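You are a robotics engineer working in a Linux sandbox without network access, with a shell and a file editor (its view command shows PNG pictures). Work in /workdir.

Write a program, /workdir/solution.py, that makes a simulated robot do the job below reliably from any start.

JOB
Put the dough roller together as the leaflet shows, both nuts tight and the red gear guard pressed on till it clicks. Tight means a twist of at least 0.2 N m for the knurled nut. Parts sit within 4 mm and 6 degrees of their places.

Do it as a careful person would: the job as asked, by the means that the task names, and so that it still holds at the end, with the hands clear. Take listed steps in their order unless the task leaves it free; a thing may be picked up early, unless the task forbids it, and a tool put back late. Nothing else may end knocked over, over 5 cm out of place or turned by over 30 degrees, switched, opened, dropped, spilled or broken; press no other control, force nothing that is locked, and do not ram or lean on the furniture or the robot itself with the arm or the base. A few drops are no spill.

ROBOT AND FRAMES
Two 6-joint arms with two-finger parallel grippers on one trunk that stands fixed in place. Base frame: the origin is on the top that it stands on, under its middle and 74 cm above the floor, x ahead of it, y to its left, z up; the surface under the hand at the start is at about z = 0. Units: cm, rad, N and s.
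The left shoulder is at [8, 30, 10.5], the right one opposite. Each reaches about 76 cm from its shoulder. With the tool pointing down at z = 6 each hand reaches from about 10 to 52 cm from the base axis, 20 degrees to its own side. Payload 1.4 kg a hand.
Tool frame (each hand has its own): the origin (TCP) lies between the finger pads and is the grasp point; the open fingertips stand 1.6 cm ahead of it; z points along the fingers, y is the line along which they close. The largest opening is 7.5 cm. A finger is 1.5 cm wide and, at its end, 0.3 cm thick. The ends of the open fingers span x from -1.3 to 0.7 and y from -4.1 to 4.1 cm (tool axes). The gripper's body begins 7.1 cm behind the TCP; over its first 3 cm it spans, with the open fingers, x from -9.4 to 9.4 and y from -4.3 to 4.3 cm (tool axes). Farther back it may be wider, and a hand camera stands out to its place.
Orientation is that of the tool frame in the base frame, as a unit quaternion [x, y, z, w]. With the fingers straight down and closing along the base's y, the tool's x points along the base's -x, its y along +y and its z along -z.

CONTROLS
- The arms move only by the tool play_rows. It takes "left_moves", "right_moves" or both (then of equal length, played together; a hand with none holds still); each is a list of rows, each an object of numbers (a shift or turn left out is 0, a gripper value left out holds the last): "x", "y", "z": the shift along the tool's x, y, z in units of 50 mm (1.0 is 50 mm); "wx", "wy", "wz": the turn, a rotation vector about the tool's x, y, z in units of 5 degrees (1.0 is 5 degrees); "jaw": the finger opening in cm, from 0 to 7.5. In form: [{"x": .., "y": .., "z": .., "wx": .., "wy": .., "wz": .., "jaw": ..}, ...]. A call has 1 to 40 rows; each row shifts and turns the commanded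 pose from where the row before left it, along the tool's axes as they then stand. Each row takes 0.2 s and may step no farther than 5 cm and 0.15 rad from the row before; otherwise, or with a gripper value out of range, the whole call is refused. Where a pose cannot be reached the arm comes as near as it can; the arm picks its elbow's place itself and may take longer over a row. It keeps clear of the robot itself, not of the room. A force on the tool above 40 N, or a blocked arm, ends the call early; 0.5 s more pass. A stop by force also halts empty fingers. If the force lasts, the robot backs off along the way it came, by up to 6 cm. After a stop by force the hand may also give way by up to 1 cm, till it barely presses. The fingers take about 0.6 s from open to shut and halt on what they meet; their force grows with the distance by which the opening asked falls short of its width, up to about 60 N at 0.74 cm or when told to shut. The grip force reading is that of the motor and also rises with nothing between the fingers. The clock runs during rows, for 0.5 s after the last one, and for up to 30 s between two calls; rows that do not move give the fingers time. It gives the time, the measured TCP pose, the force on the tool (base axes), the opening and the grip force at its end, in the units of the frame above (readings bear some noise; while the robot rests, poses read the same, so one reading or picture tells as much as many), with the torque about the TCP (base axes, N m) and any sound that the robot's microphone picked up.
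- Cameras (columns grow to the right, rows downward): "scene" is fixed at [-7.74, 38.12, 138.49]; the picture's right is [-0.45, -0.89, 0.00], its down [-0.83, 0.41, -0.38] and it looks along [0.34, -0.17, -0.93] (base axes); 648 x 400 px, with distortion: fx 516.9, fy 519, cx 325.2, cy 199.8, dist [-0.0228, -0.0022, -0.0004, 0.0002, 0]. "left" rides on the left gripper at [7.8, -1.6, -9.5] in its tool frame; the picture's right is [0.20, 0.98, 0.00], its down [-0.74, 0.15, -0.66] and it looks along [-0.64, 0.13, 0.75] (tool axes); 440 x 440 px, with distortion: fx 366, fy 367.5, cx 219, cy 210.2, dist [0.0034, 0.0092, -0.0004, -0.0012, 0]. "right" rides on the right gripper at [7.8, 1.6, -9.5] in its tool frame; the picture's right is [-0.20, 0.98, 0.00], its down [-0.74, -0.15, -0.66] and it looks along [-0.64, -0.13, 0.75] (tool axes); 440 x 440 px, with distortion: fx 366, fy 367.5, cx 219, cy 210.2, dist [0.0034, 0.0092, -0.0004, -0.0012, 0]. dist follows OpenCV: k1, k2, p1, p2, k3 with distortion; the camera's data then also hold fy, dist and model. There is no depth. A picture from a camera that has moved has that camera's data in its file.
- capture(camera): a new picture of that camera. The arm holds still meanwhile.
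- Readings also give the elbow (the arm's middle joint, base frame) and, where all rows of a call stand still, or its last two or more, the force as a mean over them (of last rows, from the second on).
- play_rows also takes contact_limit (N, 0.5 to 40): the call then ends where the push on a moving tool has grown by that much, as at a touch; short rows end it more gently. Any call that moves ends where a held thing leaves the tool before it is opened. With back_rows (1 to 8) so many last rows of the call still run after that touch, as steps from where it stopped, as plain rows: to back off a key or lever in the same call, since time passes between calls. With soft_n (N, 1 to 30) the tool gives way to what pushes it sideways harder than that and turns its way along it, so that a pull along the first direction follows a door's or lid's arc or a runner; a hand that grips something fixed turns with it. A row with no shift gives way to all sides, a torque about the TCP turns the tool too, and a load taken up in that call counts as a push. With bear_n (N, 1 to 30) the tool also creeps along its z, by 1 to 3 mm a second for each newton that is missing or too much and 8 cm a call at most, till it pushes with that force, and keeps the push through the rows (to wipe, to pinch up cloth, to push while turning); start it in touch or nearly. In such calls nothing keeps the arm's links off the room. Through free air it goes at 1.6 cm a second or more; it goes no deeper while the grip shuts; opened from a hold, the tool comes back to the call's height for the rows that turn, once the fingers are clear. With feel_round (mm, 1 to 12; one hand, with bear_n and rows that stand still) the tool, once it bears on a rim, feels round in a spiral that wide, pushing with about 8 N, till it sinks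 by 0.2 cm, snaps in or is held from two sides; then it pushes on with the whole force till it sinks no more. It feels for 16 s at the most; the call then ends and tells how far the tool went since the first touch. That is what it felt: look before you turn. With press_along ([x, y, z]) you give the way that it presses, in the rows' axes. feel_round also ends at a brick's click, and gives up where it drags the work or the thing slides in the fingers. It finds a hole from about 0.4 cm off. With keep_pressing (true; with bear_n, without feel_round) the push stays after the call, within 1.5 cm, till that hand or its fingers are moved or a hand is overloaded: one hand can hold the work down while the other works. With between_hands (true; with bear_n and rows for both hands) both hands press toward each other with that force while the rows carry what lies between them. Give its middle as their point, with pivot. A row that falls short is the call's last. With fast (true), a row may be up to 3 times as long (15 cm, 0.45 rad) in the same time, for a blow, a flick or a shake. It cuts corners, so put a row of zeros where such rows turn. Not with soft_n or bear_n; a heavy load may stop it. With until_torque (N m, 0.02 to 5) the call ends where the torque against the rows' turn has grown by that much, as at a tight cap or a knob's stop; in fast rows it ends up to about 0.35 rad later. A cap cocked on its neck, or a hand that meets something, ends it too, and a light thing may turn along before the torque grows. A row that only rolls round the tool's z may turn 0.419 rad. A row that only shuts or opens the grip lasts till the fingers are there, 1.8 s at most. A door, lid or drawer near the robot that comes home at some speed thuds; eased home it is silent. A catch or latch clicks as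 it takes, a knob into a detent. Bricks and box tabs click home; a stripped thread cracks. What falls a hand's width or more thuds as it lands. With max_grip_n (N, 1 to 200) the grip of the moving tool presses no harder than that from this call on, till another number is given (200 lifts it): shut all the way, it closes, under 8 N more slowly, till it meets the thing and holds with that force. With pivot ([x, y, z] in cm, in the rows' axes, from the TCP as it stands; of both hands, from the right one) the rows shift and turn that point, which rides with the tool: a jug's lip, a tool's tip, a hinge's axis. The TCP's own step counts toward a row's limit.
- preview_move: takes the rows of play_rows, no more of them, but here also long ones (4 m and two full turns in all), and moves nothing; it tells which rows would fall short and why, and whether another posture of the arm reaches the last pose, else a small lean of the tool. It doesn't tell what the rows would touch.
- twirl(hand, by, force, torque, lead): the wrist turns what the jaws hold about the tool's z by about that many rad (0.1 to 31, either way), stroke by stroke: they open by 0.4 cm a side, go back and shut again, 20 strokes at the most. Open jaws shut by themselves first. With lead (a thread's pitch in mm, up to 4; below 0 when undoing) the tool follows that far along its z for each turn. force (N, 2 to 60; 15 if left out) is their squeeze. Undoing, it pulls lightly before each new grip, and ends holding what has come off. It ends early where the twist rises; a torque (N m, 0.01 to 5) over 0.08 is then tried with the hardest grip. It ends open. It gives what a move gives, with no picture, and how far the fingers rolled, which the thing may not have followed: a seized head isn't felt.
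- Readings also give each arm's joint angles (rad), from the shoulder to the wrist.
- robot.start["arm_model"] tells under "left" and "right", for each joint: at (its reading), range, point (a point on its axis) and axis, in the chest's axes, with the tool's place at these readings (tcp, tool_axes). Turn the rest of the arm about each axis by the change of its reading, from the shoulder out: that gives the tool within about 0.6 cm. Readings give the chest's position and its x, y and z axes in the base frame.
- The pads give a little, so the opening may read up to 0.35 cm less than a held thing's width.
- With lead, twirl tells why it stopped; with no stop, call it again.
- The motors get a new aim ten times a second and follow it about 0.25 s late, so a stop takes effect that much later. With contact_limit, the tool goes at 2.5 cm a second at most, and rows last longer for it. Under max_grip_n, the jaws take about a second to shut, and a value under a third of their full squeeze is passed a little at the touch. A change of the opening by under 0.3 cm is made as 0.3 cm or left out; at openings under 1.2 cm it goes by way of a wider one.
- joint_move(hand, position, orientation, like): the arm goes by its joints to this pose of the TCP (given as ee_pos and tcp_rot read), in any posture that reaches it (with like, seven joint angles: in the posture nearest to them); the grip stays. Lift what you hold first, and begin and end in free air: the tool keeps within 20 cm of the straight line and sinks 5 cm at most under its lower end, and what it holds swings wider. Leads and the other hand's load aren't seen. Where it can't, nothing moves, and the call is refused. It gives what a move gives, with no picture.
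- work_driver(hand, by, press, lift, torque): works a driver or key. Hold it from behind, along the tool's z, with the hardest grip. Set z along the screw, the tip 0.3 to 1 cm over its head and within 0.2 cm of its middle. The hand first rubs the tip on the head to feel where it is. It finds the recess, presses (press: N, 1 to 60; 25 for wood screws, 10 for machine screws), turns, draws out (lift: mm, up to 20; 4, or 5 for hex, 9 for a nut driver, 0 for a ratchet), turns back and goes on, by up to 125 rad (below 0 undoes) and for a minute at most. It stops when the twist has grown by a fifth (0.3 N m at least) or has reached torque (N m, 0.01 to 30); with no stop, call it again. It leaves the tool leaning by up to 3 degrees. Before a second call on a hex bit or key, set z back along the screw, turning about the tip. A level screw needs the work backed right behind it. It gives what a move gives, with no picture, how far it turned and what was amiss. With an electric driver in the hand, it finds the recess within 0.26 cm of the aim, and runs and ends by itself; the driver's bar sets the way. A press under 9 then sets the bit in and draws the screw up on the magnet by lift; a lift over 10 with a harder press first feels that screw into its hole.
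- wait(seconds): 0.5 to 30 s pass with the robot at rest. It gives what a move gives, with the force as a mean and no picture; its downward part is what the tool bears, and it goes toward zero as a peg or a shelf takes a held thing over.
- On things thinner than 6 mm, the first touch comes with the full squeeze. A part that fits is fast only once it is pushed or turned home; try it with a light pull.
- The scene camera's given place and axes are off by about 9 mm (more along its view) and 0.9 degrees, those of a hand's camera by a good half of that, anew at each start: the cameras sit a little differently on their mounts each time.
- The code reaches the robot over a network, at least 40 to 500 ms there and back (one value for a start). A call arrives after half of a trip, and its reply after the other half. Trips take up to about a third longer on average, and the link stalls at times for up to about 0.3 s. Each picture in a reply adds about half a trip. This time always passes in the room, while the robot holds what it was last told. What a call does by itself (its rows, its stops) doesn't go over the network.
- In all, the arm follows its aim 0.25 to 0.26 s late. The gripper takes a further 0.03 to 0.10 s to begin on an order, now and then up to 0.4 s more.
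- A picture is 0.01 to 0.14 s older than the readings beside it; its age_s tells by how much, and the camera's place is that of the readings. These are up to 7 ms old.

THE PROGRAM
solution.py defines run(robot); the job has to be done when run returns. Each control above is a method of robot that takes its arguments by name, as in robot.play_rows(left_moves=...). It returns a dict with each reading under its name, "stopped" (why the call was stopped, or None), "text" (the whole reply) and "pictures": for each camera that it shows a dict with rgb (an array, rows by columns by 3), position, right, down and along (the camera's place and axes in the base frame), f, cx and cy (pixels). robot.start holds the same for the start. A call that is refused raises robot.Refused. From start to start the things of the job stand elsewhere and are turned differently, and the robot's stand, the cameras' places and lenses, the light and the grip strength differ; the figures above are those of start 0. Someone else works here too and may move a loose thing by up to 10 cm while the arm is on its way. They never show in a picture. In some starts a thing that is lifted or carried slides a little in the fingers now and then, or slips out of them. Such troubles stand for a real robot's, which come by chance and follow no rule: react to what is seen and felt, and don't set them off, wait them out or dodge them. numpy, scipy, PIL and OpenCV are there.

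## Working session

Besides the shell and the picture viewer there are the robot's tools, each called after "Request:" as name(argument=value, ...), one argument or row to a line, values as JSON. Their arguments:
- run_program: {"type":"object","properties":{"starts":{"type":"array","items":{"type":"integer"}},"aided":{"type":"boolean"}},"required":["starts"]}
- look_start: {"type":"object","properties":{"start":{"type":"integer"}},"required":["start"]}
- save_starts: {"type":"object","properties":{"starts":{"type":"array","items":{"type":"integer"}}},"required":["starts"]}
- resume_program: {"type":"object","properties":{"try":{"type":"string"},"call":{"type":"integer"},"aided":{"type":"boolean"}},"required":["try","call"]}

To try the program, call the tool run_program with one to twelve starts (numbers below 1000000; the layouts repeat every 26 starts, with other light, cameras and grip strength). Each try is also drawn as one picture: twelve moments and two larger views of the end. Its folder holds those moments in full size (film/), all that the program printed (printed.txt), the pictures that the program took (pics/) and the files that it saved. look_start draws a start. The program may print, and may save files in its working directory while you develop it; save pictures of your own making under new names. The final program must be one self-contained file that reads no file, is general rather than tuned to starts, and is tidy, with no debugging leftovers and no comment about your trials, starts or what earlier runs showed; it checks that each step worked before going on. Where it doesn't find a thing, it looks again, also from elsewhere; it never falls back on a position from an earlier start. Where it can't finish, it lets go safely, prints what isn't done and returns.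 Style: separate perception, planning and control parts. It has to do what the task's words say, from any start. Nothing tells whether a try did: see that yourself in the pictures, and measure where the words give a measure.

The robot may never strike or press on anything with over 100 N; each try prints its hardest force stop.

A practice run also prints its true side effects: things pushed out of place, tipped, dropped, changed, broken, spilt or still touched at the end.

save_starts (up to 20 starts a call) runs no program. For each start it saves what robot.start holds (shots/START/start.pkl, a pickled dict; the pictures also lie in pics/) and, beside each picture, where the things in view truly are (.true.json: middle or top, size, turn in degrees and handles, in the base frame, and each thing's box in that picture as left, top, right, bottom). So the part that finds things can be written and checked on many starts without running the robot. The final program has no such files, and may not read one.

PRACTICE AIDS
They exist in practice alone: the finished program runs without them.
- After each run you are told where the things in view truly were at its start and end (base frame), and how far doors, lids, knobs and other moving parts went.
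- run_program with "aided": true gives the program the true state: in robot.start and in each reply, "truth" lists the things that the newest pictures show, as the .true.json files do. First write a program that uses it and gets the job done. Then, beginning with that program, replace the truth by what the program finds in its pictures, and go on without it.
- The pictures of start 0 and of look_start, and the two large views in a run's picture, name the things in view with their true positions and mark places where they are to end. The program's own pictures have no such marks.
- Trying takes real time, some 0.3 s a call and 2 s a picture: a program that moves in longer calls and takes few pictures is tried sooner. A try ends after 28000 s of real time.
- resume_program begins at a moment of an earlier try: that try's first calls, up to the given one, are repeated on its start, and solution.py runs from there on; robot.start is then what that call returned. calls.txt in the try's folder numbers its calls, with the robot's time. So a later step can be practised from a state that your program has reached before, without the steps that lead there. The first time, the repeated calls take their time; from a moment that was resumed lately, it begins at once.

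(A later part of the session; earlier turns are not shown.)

```bash
cd /workdir; sed -n 425,545p runs/048_start2017/log.txt
```

```text
== #415 t900 carry guard left cost 6.0 final from [  18.7   54.4    0.4 -159.6    1.6] to [ 35.4  19.4   1.4 -90.5   0. ] grip [  0.8   0.   12.1 179.3   0.  -15.7] 5.6
  #417 thing guard True 0.85/516 [  18.8   54.5    0.5 -159.6    1.5]
  #420 l {'max_grip_n': 200}  [18.28, 55.26, 12.69] F [0.7, 0.5, 0.7] M [0.0, 0.0, 0.0] o 5.52 
  #422 held True 0.85/412 [  1.43   0.    12.06 179.25   0.   -16.4 ]
  #424 held True 0.82/414 [  1.44  -0.02  11.96 179.25   0.3  -16.31]
     off z3.7 [0.25 0.4  0.58] 1.2deg frame 0.74/486 F [-3.7  2.1 -3. ]
  #426 held True 0.83/412 [  1.44  -0.02  11.96 179.25   0.3  -16.31]
     off z3.7 [ 0.02 -0.14  0.01] 0.4deg frame 0.73/476 F [-1.6 -1.2 -0.5]
  #427 tap 
  #428 held True 0.83/414 [  1.44  -0.02  11.96 179.25   0.3  -16.31]
     off z3.7 [ 0.47 -0.28 -0.35] 0.6deg frame 0.72/458 F [-0.3 -0.4 -0.5]
  #430 held True 0.83/414 [  1.44  -0.02  11.96 179.25   0.3  -16.31]
     off z3.7 [ 0.09 -0.11 -0.3 ] 0.6deg frame 0.69/473 F [ 1.6 -2.1  0.5]
  #431 held True 0.83/414 [  1.44  -0.02  11.96 179.25   0.3  -16.31]
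     off z3.7 [ 0.08 -0.1  -0.3 ] 0.6deg frame 0.69/475 F [ 1.6 -2.1  0.5]
  #432 tap 
  #433 held True 0.82/414 [  1.44  -0.02  11.96 179.25   0.3  -16.31]
     off z2.0 [-0.2  -0.01  0.66] 0.3deg frame 0.71/472 F [ 1.4 -0.3  0.9]
  #435 held True 0.83/414 [  1.44  -0.02  11.96 179.25   0.3  -16.31]
     off z2.0 [-0.2   0.02  0.12] 0.3deg frame 0.71/441 F [ 0.5 -0.2 -0.7]
  #436 held True 0.83/412 [  1.44  -0.02  11.96 179.25   0.3  -16.31]
     off z1.8 [0.15 0.02 0.37] 0.3deg frame 0.72/440 F [ 0.5 -0.2 -0.7]
  #437 tap 
  #438 held True 0.83/414 [  1.44  -0.02  11.96 179.25   0.3  -16.31]
     off z1.8 [0.09 0.08 0.23] 0.7deg frame 0.72/436 F [ 0.9 -1.7  0. ]
  #442 l {}  [35.36, 17.78, 13.67] F [5.3, -1.3, 16.9] M [0.46, 1.3, -0.07] o 5.52 {'heard': 'snap'}
  #442 press True [-0.13  0.14 -0.51] [ 5.3 -1.3 16.9]
  #446 frame l 0.62/617 [ 35.4  29.4  -0.1 -90.4   0.4]
  #446 thing guard True 0.82/527 [ 35.3  19.3   1.5 -90.7   0.3]
     off_seat [ 0.04  0.03  0.14  0.02  0.12 -0.36]
SAVED 446 t950 cpu 96
  #450 frame l 0.58/415 [ 35.6  29.7   0.  -90.3   0.1]
  #452 frame l 0.68/579 [ 35.5  29.5   0.  -90.4   0.4]
  #454 recognise plate True 0.60/641  [ 37.4 -17.2   0.8 157.1   1. ] 
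== #454 t969 carry plate left cost 4.6 final from [ 37.4 -17.2   0.8 -22.9   1. ] to [28.9 29.7  7.6 89.6  0. ] grip [ -5.6   1.4   2.4 116.4 116.4 -20.5] 0.4
  #456 thing plate True 0.74/439 [ 37.1 -17.2   0.8 -22.7   1.5]
  #460 l {'max_grip_n': 200}  [31.91, -14.94, 3.58] F [0.7, -1.2, 0.3] M [0.0, 0.02, 0.0] o 0.28 
  #462 held True 0.78/267 [  -0.26    5.6     2.79 -116.55 -116.49   20.28]
  #464 held True 0.80/268 [  -0.26    5.6     2.79 -116.55 -116.49   20.28]
     off z9.3 [-0.2  -0.17  1.1 ] 1.2deg frame 0.65/329 F [-0.6  0.8  0.1]
  #466 held True 0.80/267 [  -0.26    5.6     2.79 -116.55 -116.49   20.28]
     off z9.3 [ 0.11  0.   -0.08] 0.4deg frame 0.65/305 F [ 2.4 -0.1  1.3]
  #467 tap 
  #468 held True 0.80/265 [  -0.26    5.6     2.79 -116.55 -116.49   20.28]
     off z7.6 [0.07 0.06 0.62] 0.2deg frame 0.64/318 F [ 0.3 -0.3  0.6]
  #469 felt miss [ 0.07 -0.03  0.48] [-0.3 -0.2  5.3]
  #470 held True 0.78/264 [  -0.26    5.6     2.79 -116.55 -116.49   20.28]
     off z7.6 [-0.03  0.04 -0.06] 0.7deg frame 0.63/324 F [-0.3 -0.2  5.3]
  #473 frame l 0.47/386 [ 35.6  29.7   0.1 -89.6   1.2]
  #473 thing plate True 0.79/354 [ 28.9  29.7   7.5 -90.1   0.3]
     off_seat [-0.15  0.05  0.01 -0.81 -0.61 -0.46]
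SAVED 473 t1001 cpu 106
  #477 frame r 0.43/408 [ 35.5  29.6  -0.1 -90.1   0.5]
  #479 frame r 0.35/634 [ 35.5  29.6   0.  -90.3   0. ]
  #481 frame r 0.38/389 [ 35.5  29.6   0.  -90.3   0. ]
  #484 frame r 0.20/823 [ 35.5  29.6   0.  -90.3   0. ]
  #485 r {}  [28.62, 18.27, 19.39] F [-2.2, -3.2, -2.1] M [-0.01, -0.06, 0.02] o 7.5 {'heard': 'pop'}
  #487 frame r 0.27/826 [ 35.5  29.6   0.  -90.3   0. ]
  #489 frame r 0.31/989 [ 35.5  29.6   0.  -90.3   0. ]
  #491 frame r 0.35/1053 [ 35.5  29.6   0.  -90.3   0. ]
  #493 recognise plate True 0.47/653  [ 54.   -4.3   1.7 -73.7  15.8] UNLIKE
  #495 recognise plate True 0.45/665  [ 52.9  -5.6   2.4 107.7   3.3] 
== #495 t1054 carry plate left cost 7.9 final from [ 52.9  -5.6   2.4 -72.3   3.3] to [ 42.1  29.6   7.6 -90.3   0. ] grip [  -5.6    0.2    2.4 -109.2  109.2   31.3] 0.4
  #498 r {'seconds': 1.2}  [18.39, -56.38, 23.61] F [0.2, -0.3, 0.7] M [0.01, 0.0, 0.01] o 7.5 
  #499 thing plate True 0.49/277 [ 52.8  -6.5   2.1 -78.3   4.4]
  #501 felt miss [ 0.03 -0.03 -0.57] [ 4.  -2.9  1.6]
  #503 l {'max_grip_n': 200}  [51.62, -2.0, 4.84] F [-0.4, 0.9, 0.0] M [0.06, -0.03, 0.01] o 0.28 
  #505 r {'seconds': 1.2}  [18.37, -56.37, 23.6] F [-0.2, -0.2, 0.7] M [0.01, 0.03, 0.01] o 7.5 
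  #506 held True 0.44/241 [   0.76   -5.72    1.7   109.15 -108.84  -31.61]
  #508 held False 0.49/124 [   0.76   -5.72    1.7   109.15 -108.84  -31.61]
     off z9.3 [ 0.26 -0.1   0.43] 1.6deg frame 0.73/56 F [1.4 0.5 0.8]
  #510 held False 0.84/56 [   0.76   -5.72    1.7   109.15 -108.84  -31.61]
     off z9.3 [ 0.04 -0.    0.07] 0.5deg frame 0.69/47 F [-2.4 -3.  -2.5]
  #511 tap 
  #512 held False 0.75/55 [   0.76   -5.72    1.7   109.15 -108.84  -31.61]
     off z7.6 [-0.24  0.75  1.61] 2.3deg frame 0.63/51 F [0.7 1.1 1.7]
  #514 held False 0.72/54 [   0.76   -5.72    1.7   109.15 -108.84  -31.61]
     off z9.3 [-0.23  0.77 -0.09] 2.4deg frame 0.69/49 F [-3.4 -1.3 -2.4]
  #516 held False 0.81/57 [   0.76   -5.72    1.7   109.15 -108.84  -31.61]
     off z9.3 [-0.14  0.11  0.02] 0.8deg frame 0.62/48 F [ 3.4  0.2 -0.9]
  #517 tap 
  #518 held False 0.86/57 [   0.76   -5.72    1.7   109.15 -108.84  -31.61]
     off z7.6 [-0.02  0.59  1.61] 1.5deg frame 0.75/52 F [0.6 0.6 2.2]
     bias [ 0.01 -0.78  0.51]
  #519 held False 0.85/57 [   0.76   -5.72    1.7   109.15 -108.84  -31.61]
     off z9.3 [-0.02  1.36 -0.61] 1.5deg frame 0.77/52 F [0.6 0.6 2.2]
  #521 held False 0.84/54 [   0.76   -5.72    1.7   109.15 -108.84  -31.61]
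     off z9.3 [ 0.15  0.07 -0.31] 0.6deg frame 0.71/45 F [ 1.9 -0.3 -1.8]
  #522 tap 0.6
  #523 held False 0.70/51 [   0.76   -5.72    1.7   109.15 -108.84  -31.61]
     off z7.6 [0.07 0.26 1.12] 1.4deg frame 0.70/45 F [-0.5 -0.4 -1.5]
  #524 tap 
  #525 held False 0.73/52 [   0.76   -5.72    1.7   109.15 -108.84  -31.61]
     off z7.6 [-0.    0.05  1.36] 0.8deg frame 0.66/45 F [0.2 0.6 0.5]
  #526 tap 
  #527 held False 0.75/53 [   0.76   -5.72    1.7   109.15 -108.84  -31.61]
     off z7.6 [-0.03  0.15  1.34] 0.7deg frame 0.63/48 F [-0.3 -0.1  0.7]
  #528 tap 0.6
  #529 held False 0.70/52 [   0.76   -5.72    1.7   109.15 -108.84  -31.61]
     off z7.6 [0.06 0.2  1.17] 1.6deg frame 0.73/46 F [ 0.1 -0.1 -1.5]
  #530 tap 
  #531 held False 0.74/54 [   0.76   -5.72    1.7   109.15 -108.84  -31.61]
     off z7.6 [0.17 0.1  1.32] 0.9deg frame 0.70/50 F [ 0.  -0.6 -0.1]
  #532 tap 
  #533 held False 0.72/52 [   0.76   -5.72    1.7   109.15 -108.84  -31.61]
     off z7.6 [-0.05  0.14  1.31] 0.9deg frame 0.63/46 F [0.3 1.3 0.9]
  #534 tap 0.6
  #535 held False 0.73/51 [   0.76   -5.72    1.7   109.15 -108.84  -31.61]
     off z7.6 [0.1  0.23 1.2 ] 1.6deg frame 0.71/48 F [-0.2 -0.3 -1.3]
  #536 tap 
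  #537 held False 0.71/52 [   0.76   -5.72    1.7   109.15 -108.84  -31.61]
     off z7.6 [ 0.08 -0.09  1.37] 1.1deg frame 0.69/46 F [1.1 0.3 1.7]
  #538 tap 
  #539 held False 0.74/55 [   0.76   -5.72    1.7   109.15 -108.84  -31.61]
     off z7.6 [0.3  0.02 1.37] 1.0deg frame 0.66/52 F [0.1 0.2 1.2]
  #540 tap 0.6
  #541 held True 0.72/51 [   0.76   -5.72    1.7   109.15 -108.84  -31.61]
     off z7.6 [0.06 0.27 0.94] 1.1deg frame 0.72/43 F [-0.6 -1.4 -0.7]
  #542 l {'contact_limit': 8} STOP:row 4 (left hand): touch [41.87, 35.17, 11.47] F [0.6, 0.8, 0.3] M [0.01, 0.2, -0.04] o 0.28 
  #543 felt miss [ 0.32 -0.14  1.06] [-1.6 -0.5  6. ]
  #544 held False 0.00/0 [   0.76   -5.72    1.7   109.15 -108.84  -31.61]
```

```bash
cd /workdir; cat dev/mont.py; ls runs/048_start2016/ov | sort -n | head -80 | tr '\n' ' '; echo; ls runs/048_start2017/ov | sort -n | tail -90 | tr '\n' ' '; cat src/g_sight.py
```

```text
import sys,glob
from PIL import Image
# mont.py out cols scale files...
out,cols,sc=sys.argv[1],int(sys.argv[2]),float(sys.argv[3]); fs=sys.argv[4:]
ims=[Image.open(f).convert('RGB') for f in fs]
ims=[(i.rotate(180) if i.size==(440,440) else i) for i in ims]
ims=[i.resize((int(i.width*sc),int(i.height*sc)),Image.LANCZOS) for i in ims]
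w=max(i.width for i in ims);h=max(i.height for i in ims)
W=Image.new('RGB',(w*cols,h*((len(ims)+cols-1)//cols)))
for k,i in enumerate(ims): W.paste(i,((k%cols)*w,(k//cols)*h))
W.save(out)
8.jpg 10.jpg 12.jpg 14.jpg 16.jpg 21.jpg 23.jpg 32.jpg 34.jpg 39.jpg 41.jpg 46.jpg 52.jpg 54.jpg 56.jpg 58.jpg 63.jpg 65.jpg 67.jpg 69.jpg 72.jpg 75.jpg 78.jpg 80.jpg 85.jpg 87.jpg 89.jpg 91.jpg 94.jpg 97.jpg 99.jpg 103.jpg 105.jpg 107.jpg 109.jpg 111.jpg 116.jpg 118.jpg 120.jpg 122.jpg 124.jpg 126.jpg 127.jpg 129.jpg 132.jpg 134.jpg 136.jpg 138.jpg 140.jpg 142.jpg 144.jpg 146.jpg 148.jpg 150.jpg 152.jpg 154.jpg 156.jpg 158.jpg 160.jpg 162.jpg 166.jpg 168.jpg 177.jpg 179.jpg 181.jpg 183.jpg 188.jpg 190.jpg 197.jpg 202.jpg 204.jpg 206.jpg 208.jpg 211.jpg 213.jpg 215.jpg 217.jpg 219.jpg 222.jpg 224.jpg 
362.jpg 370.jpg 378.jpg 386.jpg 394.jpg 402.jpg 408.jpg 415.jpg 417.jpg 422.jpg 424.jpg 426.jpg 428.jpg 430.jpg 431.jpg 433.jpg 435.jpg 436.jpg 438.jpg 446.jpg 450.jpg 452.jpg 454.jpg 456.jpg 462.jpg 464.jpg 466.jpg 468.jpg 470.jpg 473.jpg 477.jpg 479.jpg 481.jpg 484.jpg 487.jpg 489.jpg 491.jpg 493.jpg 495.jpg 499.jpg 506.jpg 508.jpg 510.jpg 512.jpg 514.jpg 516.jpg 518.jpg 519.jpg 521.jpg 523.jpg 525.jpg 527.jpg 529.jpg 531.jpg 533.jpg 535.jpg 537.jpg 539.jpg 541.jpg 544.jpg 545.jpg 547.jpg 549.jpg 551.jpg 554.jpg 556.jpg 558.jpg 560.jpg 562.jpg 564.jpg 566.jpg 568.jpg 570.jpg 572.jpg 574.jpg 576.jpg 578.jpg 582.jpg 584.jpg 593.jpg 595.jpg 597.jpg 599.jpg 605.jpg 607.jpg 609.jpg 611.jpg 613.jpg 615.jpg 618.jpg 

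# ======================================================================================
# Perception: keeping what is known up to date
# ======================================================================================

def size_rank(thing):
    return next(rank for rank, group in enumerate(BY_SIZE) if thing.kind in group)


class Overview:
    """The table as the fixed camera has shown it. Where an arm is in the way, an earlier picture fills in."""

    def __init__(self, world, shot):
        self.world, self.picture, self.refuted = world, Picture(shot), []
        self.tint, self.known = np.zeros(self.picture.rgb.shape, np.float32), np.zeros(self.picture.veil.shape, bool)
        self.table = table_by_place(self.picture)
        self.register()
        self.add(shot)

    def robot_solids(self):
        world = self.world
        arms = [arm_solids(side, world.postures[side] + world.calibration.errors[side][:6], world.openings[side]) for side in SIDES]
        return sum(arms + [hold.thing.bulk for hold in world.holds.values() if hold], MAST)

    def register(self):
        """Corrects the camera's given pose by where the robot's feet show."""
        picture, given = self.picture, inv(self.picture.pose)
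        fitter = EdgeFitter(picture, FEET)
        picture.veil = picture.silhouette(self.robot_solids(), given)
        T = fitter.slide(given, 28)
        picture.veil = picture.silhouette(self.robot_solids(), T)
        trust = carried(firmness(0.6, 0.6, 0.9, 0.01, 0.01, 0.01), given)
        picture.pose = inv(fitter.refine(T, given, trust, (3, 2, 1.4, 1, 0.8)).pose)

    def add(self, shot):
        picture = Picture(shot)
        picture.pose = self.picture.pose
        picture.veil = picture.silhouette(self.robot_solids() + COLUMNS + FEET.solids, inv(picture.pose), 4)
        fresh = picture.veil == 0
        self.tint[fresh], self.known[fresh] = tints_of(picture, self.table)[fresh], True
        self.world.outline = table_outline(picture, self.tint, self.known)
        grid = np.array([(x, y, 0) for x in range(-4, 72, 2) for y in range(-90, 91, 2)], float)
        out = np.min([np.linalg.norm(grid[:, :2] - shoulder(side)[:2], axis=1) for side in SIDES], 0)
        self.world.spots = grid[(out > 8) & (out < 62) & (depth_within(self.world.outline, grid) > 1)]

    def forget(self, thing):
        """Drops what the pictures showed of a thing, as it is about to be elsewhere."""
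        self.known[self.picture.silhouette(thing.bulk, inv(self.picture.pose), 4) > 0] = False

    def shows(self, places):
        """Which places on the table have been seen, with nothing in front of them."""
        self.picture.veil = self.picture.silhouette([solid for thing in self.world.things if thing.kind is not LEAFLET
                                                     for solid in thing.bulk], inv(self.picture.pose), 2) | ~self.known
        return self.picture.shows(self.picture.project(places))

    def take_stock(self):
        """Strikes off the things that the pictures no longer bear out, and searches for the missing ones."""
        world = self.world
        finder = Finder(self.picture, self.tint, self.known, world.outline)
        for thing in world.seated.values():
            finder.claim(thing)
        for thing in sorted(world.things, key=size_rank):
            if thing not in world.seated.values() and not world.is_held(thing):
                here, near = (finder.match(thing.kind, thing.pose, reach) for reach in (0.8, 3))
                least = max(Finder.GOOD, 0.75 * near.quality) if thing.kind is FRAME or not thing.exact else 0
                if here.seen > 0.5 and here.quality < least:
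                    world.lose(thing)
                else:
                    finder.claim(thing)
        for find in finder.search(world.missing(), world.strayed, self.refuted):
            world.add(find.kind, find.pose)


class Sight:
    """Takes pictures and measures things in them."""

    FOUND, SURE = 0.4, 0.48

    def __init__(self, robot, world, arms):
        self.robot, self.world, self.arms = robot, world, arms
        self.overview = Overview(world, robot.start['pictures']['scene'])
        self.given, self.mounts, self.tables, self.finger_shots = {}, {}, {}, {side: [] for side in SIDES}
        for side in SIDES:
            picture = Picture(robot.start['pictures'][side])
            self.given[side] = self.mounts[side] = inv(arms.read[side]) @ picture.pose
            self.learn_mount(side, picture)
            self.tables[side] = table_by_fingers(picture, self.fingers_in(picture, side))

    def fingers_in(self, picture, side, grow=0):
        return picture.silhouette(fingers(round(self.world.openings[side], 1)).solids, inv(self.mounts[side]), grow)

    def overlook(self):
        self.overview.add(self.robot.capture(camera='scene')['pictures']['scene'])

    def learn_mount(self, side, picture):
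        self.finger_shots[side].append(finger_fit(picture, self.given[side], self.world.openings[side], self.mounts[side]))
        self.mounts[side] = find_mount(self.given[side], self.finger_shots[side])

    def look(self, side):
        self.arms.come_to_rest(side)
        picture = Picture(self.robot.capture(camera=side)['pictures'][side])
        self.arms.note(side, picture.pose @ inv(self.given[side]))
        if not self.world.holds[side] and len(self.finger_shots[side]) < 8 and self.world.openings[side] > 3:
            self.learn_mount(side, picture)
        picture.side = side
        picture.pose = self.world.tool(side) @ self.mounts[side]
        picture.veil = self.fingers_in(picture, side, 3)
        picture.veil[385:] = 1
        return picture

    def finder(self, picture, on_base=False):
        small, other = picture.halved(), other_side(picture.side)
        robot = COLUMNS + FEET.solids + MAST + arm_solids(other, self.world.postures[other], self.world.openings[other])
        ahead = [solid for solid in robot if apply(inv(small.pose), solid.corners)[:, 2].min() > 1]
        small.veil |= small.silhouette(ahead, inv(small.pose), 2)
        outline = apply(self.world.frame.pose, BASE_CORNERS * 1.25)[:, :2] if on_base else self.world.outline
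        return Finder(small, tints_of(small, self.tables[picture.side]), small.veil == 0, outline, on_base)

    def fitter(self, picture, thing):
        """An edge fitter for a thing, which leaves out what other things hide of it."""
        eye, reach = picture.pose[:3, 3], thing.kind.shape.radius
        way, screens = thing.middle - eye, []
        for other in self.world.things:
            along = np.clip((other.middle - eye) @ way / (way @ way), 0, 1)
            if other is not thing and other.exact and np.linalg.norm(eye + along * way - other.middle) < reach + other.kind.shape.radius:
                screens.append((other.kind.shape, picture.local(other.pose)))
        return EdgeFitter(picture, thing.kind.shape, screens)

    def frame_in(self, picture):
        """Measures the frame and learns from it where the hand is. Returns the frame's pose as this picture has it. Where
        little of it shows, that only touches up what was known, and the caps help if they are on."""
        world, side = self.world, picture.side
        fitter, T = self.fitter(picture, world.frame), picture.local(world.frame.pose)
        sound = world.calibration.is_sound(side)
        for loose in (False, True)[not sound:]:
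            if loose:
                fit = fitter.refine(fitter.slide(T, 70), T, firmness(2, 2, 2, 0.1, 0.1, 0.1), (8, 6, 4, 3, 2, 1.4, 1, 0.8))
            else:
                fit = fitter.refine(T, T, firmness(0.4, 0.4, 0.4, 0.02, 0.02, 0.02))
            if fit.support > self.FOUND and fit.count > (260 if sound else 150):
                world.calibration.add(side, world.postures[side], self.mounts[side] @ fit.pose, fit.information)
                world.frame.exact = True
                world.refresh()
                picture.pose = world.tool(side) @ self.mounts[side]
                return picture.pose @ fit.pose
        if not world.open_steps(CAP):
            fitter = EdgeFitter(picture, CAPPED_FRAME, fitter.screens)
        fit = fitter.refine(T, T, firmness(0.15, 0.15, 0.15, 0.005, 0.005, 0.005))
        return picture.pose @ fit.pose if fit.support > 0.5 and fit.count > 35 else world.frame.pose

    def held_in(self, picture):
        """Checks how the held part sits between the fingers, and follows it if it has slid. Returns whether it was found.
        A plate may show little but its long edges, which hardly tell its distance, so it takes more to believe that it has."""
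        hold, mount = self.world.holds[picture.side], self.mounts[picture.side]
        fitter, T = self.fitter(picture, hold.thing), inv(mount) @ hold.pose
        sliding, swinging = (carried(firmness(0.4, 0.05, 0.3, 0.01, swing, 0.01), hold.pose) for swing in (0.01, 0.1))
        weight, gain, fringe = (10, 0.12, 0.25) if hold.thing.kind is PLATE else (1, 0.03, 0.0)
        best, (to_beat, length) = fitter.refine(T, T, firmness(*[1e-5] * 6), (0.8,)), fitter.evidence(T, fringe)
        slid, blurs = fitter.slide(T, 40), (6, 4, 3, 2, 1.4, 1, 0.8)
        for fit, margin in ((fitter.refine(T, T, weight * swinging, blurs[2:]), 0.03),
                            (fitter.refine(slid, T, sliding, blurs), gain), (fitter.refine(slid, T, swinging, blurs), gain)):
            evidence = fitter.evidence(fit.pose, fringe)
            if fit.support > 0.35 and evidence[0] > to_beat + margin * max(length, 100):
                best, (to_beat, length) = fit, evidence
                hold.pose = hold.thing.kind.twin_nearest(mount @ fit.pose, hold.pose)
        self.world.refresh()
        return best.support > 0.3

    def rest_fit(self, picture, thing, T, slant=0.02, reach=0):
        """The fit, in the base frame, of a thing that lies about at the pose T, give or take a slant. The smaller the
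        thing shows, the less its size says about its distance, and the more its expected height counts."""
        fitter, start, shape = self.fitter(picture, thing), picture.local(T), thing.kind.shape
        trust = carried(firmness(1.5, 1.5, 0.4 + 4 * slant, slant, slant, 0.2), pose(R=T[:3, :3]))
        fit = fitter.refine(fitter.slide(start, reach) if reach else start, start, trust, (6, 4, 3, 2, 1.4, 1, 0.8))
        ray = picture.pose[:3, :3] @ apply(fit.pose, shape.middle)
        excess = picture.pose[2, 3] + ray[2] - apply(T, shape.middle)[2]
        doubt = (0.4 * (ray @ ray) / (picture.focal[0] * shape.radius) / (0.25 + slant * shape.radius)) ** 2
        floor = BASE_TOP + 0.05 if self.world.is_on_base(Thing(thing.kind, T)) else -0.7
        spare = apply(picture.pose @ fit.pose, shape.corners)[:, 2].min() - floor
        fit.pose = shifted(picture.pose @ fit.pose, -ray / min(ray[2], -5) * min(excess * doubt / (1 + doubt), spare))
        return fit

    def thing_in(self, picture, thing, reaches=(0,), support=FOUND):
        """Measures a thing within so many pixels of where it is thought to be. Returns whether it was found."""
        fit = max((self.rest_fit(picture, thing, thing.pose, reach=reach) for reach in reaches), key=lambda fit: fit.support)
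        if fit.support > support:
            thing.pose, thing.exact = thing.kind.twin_nearest(fit.pose, thing.pose), True
        return fit.support > support

    def is_gone(self, side, thing):
        """Measures a thing that the hand is about to grip. Returns whether the camera shows that it is not there."""
        picture = self.look(side)
        in_view = len(self.fitter(picture, thing).in_view(picture.local(thing.pose))) > 70
        return in_view and not any(self.thing_in(picture, thing, reaches, self.SURE) for reaches in ((0, 14, 40), (70, 110)))

    def may_lean(self, thing):
        """Plates are laid out leaning; other parts lean only after they have been moved, and only if something props them."""
        props = Space([other.bulk for other in self.world.things if other is not thing])
        return (thing.kind is PLATE or thing.kind in self.world.strayed) and props.gaps(apply(thing.pose, part_skin(thing.kind, 1.5))) < 1.5

    def facing(self, finder, thing, T):
        """A standing guard has nearly the same edges from the front as from behind, so its paint has to tell which way it
        faces. Returns its pose, and whether the view does tell; if not, it is taken to face as was thought."""
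        if thing.kind is not GUARD or not GUARD.is_upright(T):
            return T, True
        both = [T, T @ HALF_TURN]
        scores = [finder.match(GUARD, each, 0.1).score for each in both]
        if min(scores) < 0.94 * max(scores):
            return both[np.argmax(scores)], True
        return min(both, key=lambda each: distance(each, thing.pose)[1]), False

    def recognise(self, picture, finder, thing):
        """How a loose thing lies, by its paint and its edges (None if it is not to be seen), and whether its facing is plain."""
        kind, found, best = thing.kind, None, 0
        finds = finder.finds_at(kind, finder.picture.project(thing.middle), 2.5, kind.ways if kind in self.world.strayed else kind.usual)
        starts = [turned(find.pose, apply(find.pose, kind.shape.middle), yaw) for find in finds
                  if find.quality > 0.3 and find.score > 0.6 * finds[0].score for yaw in np.arange(0, kind.period(find.pose), np.pi)]
        for start, slant in itertools.product(starts + [thing.pose], (0.02, 0.15)[:1 + self.may_lean(thing)]):
            fit = self.rest_fit(picture, thing, start, slant, 14 * (start is thing.pose))
            paint = finder.match(kind, fit.pose, 0.1)
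            merit = fit.support + 0.5 * paint.score / max(finds[0].score, 1) - 0.3 * slant + 0.03 * kind.is_upright(fit.pose)
            if merit > best and fit.support > (self.FOUND if paint.quality > 0.5 else self.SURE):
                found, best = fit.pose, merit
        return (None, False) if found is None else self.facing(finder, thing, found)

    def recognise_around(self, side, target):
        """Measures what lies close to a loose part, and then recognises the part itself."""
        picture, near, on_base = self.look(side), Space([target.bulk]), self.world.is_on_base(target)
        if on_base:
            self.frame_in(picture)
        finder = self.finder(picture, on_base)
        for thing in sorted(self.world.things, key=size_rank):
            if thing is not target and thing.kind is not LEAFLET and near.gaps(apply(thing.pose, part_skin(thing.kind, 1.5))) < Space.FAR:
                if not thing.exact and finder.match(thing.kind, thing.pose, 0).seen > 0.75:
                    T = self.recognise(picture, finder, thing)[0]
                    if T is not None and thing.kind.lie_alike(T, thing.pose):
                        thing.pose, thing.exact = T, True
                if thing.exact:
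                    finder.claim(thing)
        return self.recognise(picture, finder, target)

    def search_with(self, side, on_base=False):
        """Searches a hand's view for the missing things. Returns which of the table's spots it showed."""
        picture, world = self.look(side), self.world
        finder, kinds = self.finder(picture, on_base), SMALL_PARTS if on_base else [FRAME] + [stage[0].kind for stage in STAGES]
        for thing in world.things:
            finder.claim(thing)
        finder.picture.veil = np.uint8(finder.scores['known'] == 0)
        for find in finder.search([kind for kind in world.missing() if kind in kinds], world.missing(), self.overview.refuted):
            if find.seen > 0.4:
                world.add(find.kind, find.pose)
        near = np.linalg.norm(world.spots - picture.pose[:3, 3], axis=1) < 60
        return near & finder.picture.shows(finder.picture.project(world.spots), 15)

    def off_seat(self, side, step, thing, support=FOUND):
        """Looks for a part at a step's seat. Returns its pose in the seat's axes, or None if it is not to be seen there."""
        picture = self.look(side)
        seat = self.frame_in(picture) @ step.seat
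        thing.pose = shifted(seat, UP * self.world.slack.get(step, 0))
        return inv(seat) @ thing.pose if self.thing_in(picture, thing, support=support) else None
```

```bash
cd /workdir; sed -n 474,496p runs/048_start2017/calls.txt | cut -c1-260; python dev/mont.py /tmp/m.png 4 0.8 runs/048_start2017/ov/{473,477,479,481,484,487,489,491}.jpg; cat src/h_space.py
```

```text
474 1001.2 s capture
475 1009.1 s play_rows
476 1017.9 s play_rows
477 1018.0 s capture
478 1020.4 s play_rows
479 1020.5 s capture
480 1022.9 s play_rows
481 1023.0 s capture
482 1030.3 s play_rows
483 1031.8 s play_rows
484 1031.9 s capture
485 1038.0 s play_rows
486 1039.5 s play_rows
487 1039.5 s capture
488 1042.0 s play_rows
489 1042.1 s capture
490 1044.7 s play_rows
491 1044.8 s capture
492 1049.7 s play_rows
493 1049.8 s capture
494 1054.5 s play_rows
495 1054.6 s capture
496 1062.9 s play_rows


# ======================================================================================
# Planning: free space and paths
# ======================================================================================

def skin(solids, spacing):
    """Points spread over the outside of solids."""
    points = []
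    for solid in solids:
        low, high = solid.low, solid.high
        ahead_low, ahead_high = np.roll(low, -1, 0), np.roll(high, -1, 0)
        patches = list(zip(low, ahead_low, high, ahead_high))
        for end in (low, high):
            patches += [(a, b, end.mean(0), end.mean(0)) for a, b in zip(end, np.roll(end, -1, 0))]
        for a, b, c, d in patches:
            u, v = (np.linspace(0, 1, int(np.linalg.norm(e) / spacing * 2) + 2) for e in (b - a, c - a))
            u, v = u[:, None, None], v[None, :, None]
            points.append(((a + u * (b - a)) * (1 - v) + (c + u * (d - c)) * v).reshape(-1, 3))
    points = np.vstack(points)
    points = points[np.min([solid.depth(points) for solid in solids], 0) > -0.05]
    outermost = np.argsort(-np.linalg.norm(points - points.mean(0), axis=1), kind='stable')
    first = np.unique(np.floor(points[outermost] / spacing), axis=0, return_index=True)[1]
    return np.vstack([points[outermost[first]]] + [solid.corners for solid in solids if not solid.smooth])


@functools.lru_cache(200)
def hand_skin(side, opening, spacing):
    return skin(hand_solids(side, opening), spacing)


@functools.lru_cache(2)
def hand_outline(side):
    """The outermost corners of the hand behind its fingers."""
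    corners = np.vstack([solid.corners for solid in hand_solids(side, 4.0)])
    corners = corners[corners[:, 2] < -2]
    return corners[ConvexHull(corners).vertices]


@functools.lru_cache(50)
def part_skin(kind, spacing):
    return skin(kind.shape.solids, spacing)


class Space:
    """Obstacles, as groups of solids, and how far points stay from them."""

    FAR = 3.0

    def __init__(self, groups):
        self.groups = []
        for solids in groups:
            bounds = np.array([[solid.corners.min(0), solid.corners.max(0)] for solid in solids]) + [[-self.FAR], [self.FAR]]
            self.groups.append((bounds[:, 0].min(0), bounds[:, 1].max(0), list(zip(solids, bounds))))

    def gaps(self, points):
        """For each cloud of points (the last axis but one), its least distance from an obstacle."""
        flat = points.reshape(-1, 3)
        gap, low, high = np.full(len(flat), self.FAR), flat.min(0), flat.max(0)
        for group_low, group_high, members in self.groups:
            if (group_low < high).all() and (group_high > low).all():
                near = np.flatnonzero(((flat > group_low) & (flat < group_high)).all(1))
                some = flat[near]
                for solid, (solid_low, solid_high) in members if len(near) else ():
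                    inside = ((some > solid_low) & (some < solid_high)).all(1)
                    gap[near[inside]] = np.minimum(gap[near[inside]], solid.depth(some[inside]))
        return gap.reshape(points.shape[:-1]).min(-1)


def placed(points, poses):
    """A cloud of points at each of several poses."""
    poses = np.asarray(poses)
    return points @ np.swapaxes(poses[..., :3, :3], -1, -2) + poses[..., None, :3, 3]


SPHERE = unit(np.array([v for v in itertools.product((-1, 0, 1), repeat=3) if np.abs(v).sum() in (1, 3)], float))


class Surroundings:
    """How far one arm, with what it holds, stays from the table, the things there and to come, and the rest of the robot.
    With `alone`, the other arm is taken to be out of the way. The fingertips may graze the base to take a part off it."""

    def __init__(self, world, side, without=(), alone=False, to_come=()):
        self.world, self.side, self.hold = world, side, world.holds[side]
        self.other = None if alone else world.postures[other_side(side)]
        bulks = {thing: thing.bulk for thing in (*world.things, *to_come) if thing not in without and not world.is_held(thing)}
        if any(map(world.is_on_base, without)):
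            bulks[world.frame][0] = bulks[world.frame][0].moved(pose(-0.4 * UP))
        self.space = Space(bulks.values())

    def own_gaps(self, postures, opening):
        """How far the hand and wrist stay from the zones that the robot keeps clear."""
        tools, joints = chain(self.side, postures)
        balls = hand_balls(self.side, round(opening, 1))
        ahead = turns(2, -SIDES[self.side] * postures[:, 0]) @ turns(1, postures[:, 1:4].sum(1) - np.pi) @ [6.5, 0, 0]
        points = np.hstack([placed(balls[:, :3], tools), joints[:, 2:], (joints[:, 3] + ahead)[:, None]])
        return (body_gaps(points, self.side, postures, self.other) - np.r_[balls[:, 3], 3.3, 3.55, 3.7]).min(-1)

    def gaps(self, postures, opening, *options, **named):
        return np.minimum(self.own_gaps(postures, opening), self.thing_gaps(postures, opening, *options, **named))

    def pin_gap(self, T, opening):
        """How far the hand at the tool pose T stays from the frame's pins, which are thin enough to slip through its skin."""
        axes = [(x, y, z) for x, y, low, high in PINS for z in np.linspace(low, high - PIN_RADIUS, 6)]
        points = apply(inv(T) @ self.world.frame.pose, axes)
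        return min(solid.depth(points).min() for solid in hand_solids(self.side, opening)) - PIN_RADIUS

    def blindness(self, T):
        """The cost of something standing right before the camera at the tool pose T, or farther on toward the fingertips."""
        sight = np.multiply.outer((0.84, 0.64), [(7.8, -1.6 * SIDES[self.side], -9.5)])
        return (self.space.gaps(apply(T, sight)) < (0.4, 0)) @ (4, 1.2)

    def thing_gaps(self, postures, opening, spacing=0.9, loaded=True, floor=0.0):
        tools, joints = self.world.calibration.true_tool(self.side, postures), chain(self.side, postures)[1]
        hand, gaps = placed(hand_skin(self.side, round(opening, 1), spacing), tools), []
        if self.hold and loaded:
            part = placed(part_skin(self.hold.thing.kind, spacing), tools @ self.hold.pose)
            hand = np.hstack([hand, part])
            gaps.append(body_gaps(part[:, ::5], self.side, postures, self.other).min(-1) + 0.5)
        shares = np.array([0.7, 1, 1.2, 1.4, 1.6, 1.8, 2, 2.5, 3])
        link = np.minimum(shares.astype(int), 2)
        axis = joints[:, link] + (shares - link)[:, None] * (joints[:, link + 1] - joints[:, link])
        arm = (axis[:, :, None] + 4.0 * SPHERE).reshape(len(postures), -1, 3)
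        return np.min(gaps + [self.space.gaps(hand), self.space.gaps(arm), hand[..., 2].min(-1) - floor], 0)


LEANS = np.r_[np.arange(0, 6, 0.5), np.arange(6, 62, 2)] * DEG
LEAST_LEEWAY, SLIGHT_LEAN = 0.02, 3.5 * DEG


def leant(side, poses, about, angles):
    """Tool poses leant outward, away from the arm's shoulder, about a point each."""
    leans = Rotation.from_rotvec(unit(np.cross(about - shoulder(side), UP)) * np.reshape(angles, (-1, 1))).as_matrix()
    result = np.tile(np.eye(4), (len(leans), 1, 1))
    result[:, :3, :3], result[:, :3, 3] = leans @ poses[..., :3, :3], about + (leans @ (poses[..., :3, 3] - about)[..., None])[..., 0]
    return result


def eased(world, side, T, about=None, leans=LEANS):
    """The posture for the tool pose T, leant about a point by as little as lets the arm reach it; or None."""
    postures = world.calibration.posture(side, leant(side, T, T[:3, 3] if about is None else about, leans))
    within = np.flatnonzero(world.leeway(side, postures) > LEAST_LEEWAY)
    return postures[within[0]] if len(within) else None


def postures_near(world, side, poses, lean=SLIGHT_LEAN):
    """The postures for tool poses; where the arm does not quite reach one, for that pose with a slight lean."""
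    postures = world.calibration.posture(side, poses)
    short = world.leeway(side, postures) <= LEAST_LEEWAY
    if lean and short.any():
        postures[short] = world.calibration.posture(side, leant(side, poses[short], poses[short, :3, 3], lean))
    return postures


LEVERS = np.array([45.0, 45.0, 35.0, 24.0, 18.0, 11.0])


def travel_between(a, b):
    """About how far the hand's parts move between two postures."""
    return np.linalg.norm((a - b) * LEVERS, axis=-1)


def find_path(world, side, goal, opening):
    """Postures that lead to the goal along straight lines in joint space, well clear of everything."""
    around, start, random = Surroundings(world, side), world.postures[side], world.dice()
    ends = np.array([start, goal])
    end_gaps, end_tools = around.gaps(ends, opening), world.calibration.true_tool(side, ends)
    raised = [eased(world, side, shifted(T, UP * height)) for T in end_tools for height in (2, 4, 7, 11, 16)]
    anchors = np.array([start, goal] + [q for q in raised if q is not None])

    def clear(postures, margin, growth):
        gone = travel_between(postures[:, None], ends).clip(0.5) - 0.5
        return around.gaps(postures, opening) >= np.minimum(margin, (end_gaps - 0.15 + growth * gone).min(1))

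    for count, margin, growth in ((40, 2.2, 0.2), (120, 1.5, 0.08), (250, 0.8, 0.02)):
        a, b = anchors[random.integers(len(anchors), size=(2, count))]
        nodes = a + random.random((count, 1)) * (b - a) + random.normal(size=(count, 6)) * [0.2, 0.25, 0.25, 0.25, 0.15, 0.25]
        nodes = np.vstack([anchors[2:], nodes.clip(JOINT_RANGE[:, 0] + [0.1, 0.1, 0.2, 0.1, 0.2, 0.1], JOINT_RANGE[:, 1] - 0.1)])
        nodes = np.vstack([ends, nodes[clear(nodes, margin, growth) & (tool_at(side, nodes)[:, 2, 2] < -0.2)]])
        lengths, checked = travel_between(nodes[:, None], nodes) + 2.0, set()
        while len(checked) < 2 * count:
            before = dijkstra(lengths, indices=1, return_predecessors=True)[1]
            route = [0]
            while route[-1] > 1 or len(route) == 1:
                route.append(before[route[-1]])
            if route[-1] < 0:
                break
            for i, j in zip(route, route[1:]):
                if frozenset((i, j)) not in checked:
                    checked.add(frozenset((i, j)))
                    if not clear(np.linspace(nodes[i], nodes[j], int(lengths[i, j] / 1.6) + 3), margin, growth).all():
                        lengths[i, j] = lengths[j, i] = np.inf
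                        break
            else:
                return nodes[route[1:]]
    raise Setback('no free path for the %s arm' % side)


def parking(world, side, outward):
    """A folded posture, turned by about the given angle toward the arm's own side, that is clear of everything."""
    angles = outward * SIDES[side] + np.array([0, -10, 10, -20, 20, -35, -50, -70, -90]) * DEG * SIDES[side]
    postures = posture_for(side, np.array([pose(shoulder(side) + [29 * np.cos(a), 29 * np.sin(a), 13.5], pointing(a, 25 * DEG))
                                           for a in angles]))
    return postures[Surroundings(world, side, alone=True).gaps(postures, FULL_OPENING).argmax()]


def viewpoint(world, side, mount, points, ranges, used, near):
    """A free posture in which the hand's camera has some points well in view, away from the postures used before
    and close to the one called near; or None."""
    random, tries, target = world.dice(len(used)), 600, points.mean(0)
    bearing = np.arctan2(*(target - shoulder(side))[1::-1])
    R = (turns(2, bearing + random.uniform(-0.6, 0.6, tries)) @ DOWN @ turns(1, -random.uniform(-0.15, 0.9, tries))
         @ turns(2, random.uniform(-1.9, 1.9, tries)))
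    tools = np.tile(np.eye(4), (tries, 1, 1))
    seen = apply(mount, random.uniform(*ranges, (tries, 1)) * unit(np.array([0, -0.22, 1])))
    tools[:, :3, :3], tools[:, :3, 3] = R, target - np.einsum('nij,nj->ni', R, seen)
    postures, cameras = world.calibration.posture(side, tools), tools @ mount
    fine = (world.leeway(side, postures) > 0.1) & (cameras[:, 2, 2] < -0.55)
    for other in used:
        fine &= travel_between(postures, other) > 14
    if not fine.any():
        return None
    postures, cameras = postures[fine], cameras[fine]
    local, inner = placed(points, np.linalg.inv(cameras)), (points + target) / 2
    lines = inner[:, None] + np.linspace(0.08, 0.75, 21)[:, None] * (cameras[:, None, None, :3, 3] - inner[:, None])
    hidden = Space([thing.bulk for thing in world.things if np.linalg.norm(thing.middle - target) > 0.5]).gaps(lines) < 0
    by_robot = body_gaps(lines.reshape(len(lines), -1, 3), side, postures, None).reshape(lines.shape[:3]) < 0.5
    by_robot = (by_robot & (lines[..., 2] > 7.7)).any(-1).mean(1)
    hidden |= (np.abs(local[..., :2] / local[..., 2:] + [0, 0.04]) > [0.54, 0.47]).any(-1)
    hidden |= fingers(FULL_OPENING).hides(mount[:3, 3], apply(mount, local.reshape(-1, 3))).reshape(hidden.shape)
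    around = Surroundings(world, side, alone=True)
    best_first = np.argsort(travel_between(postures, near) + 120 * (hidden.mean(1) + by_robot))
    return next((postures[k] for k in best_first
                 if by_robot[k] < 0.7 and around.gaps(postures[k][None], FULL_OPENING)[0] >= Space.FAR - 0.1), None)
```

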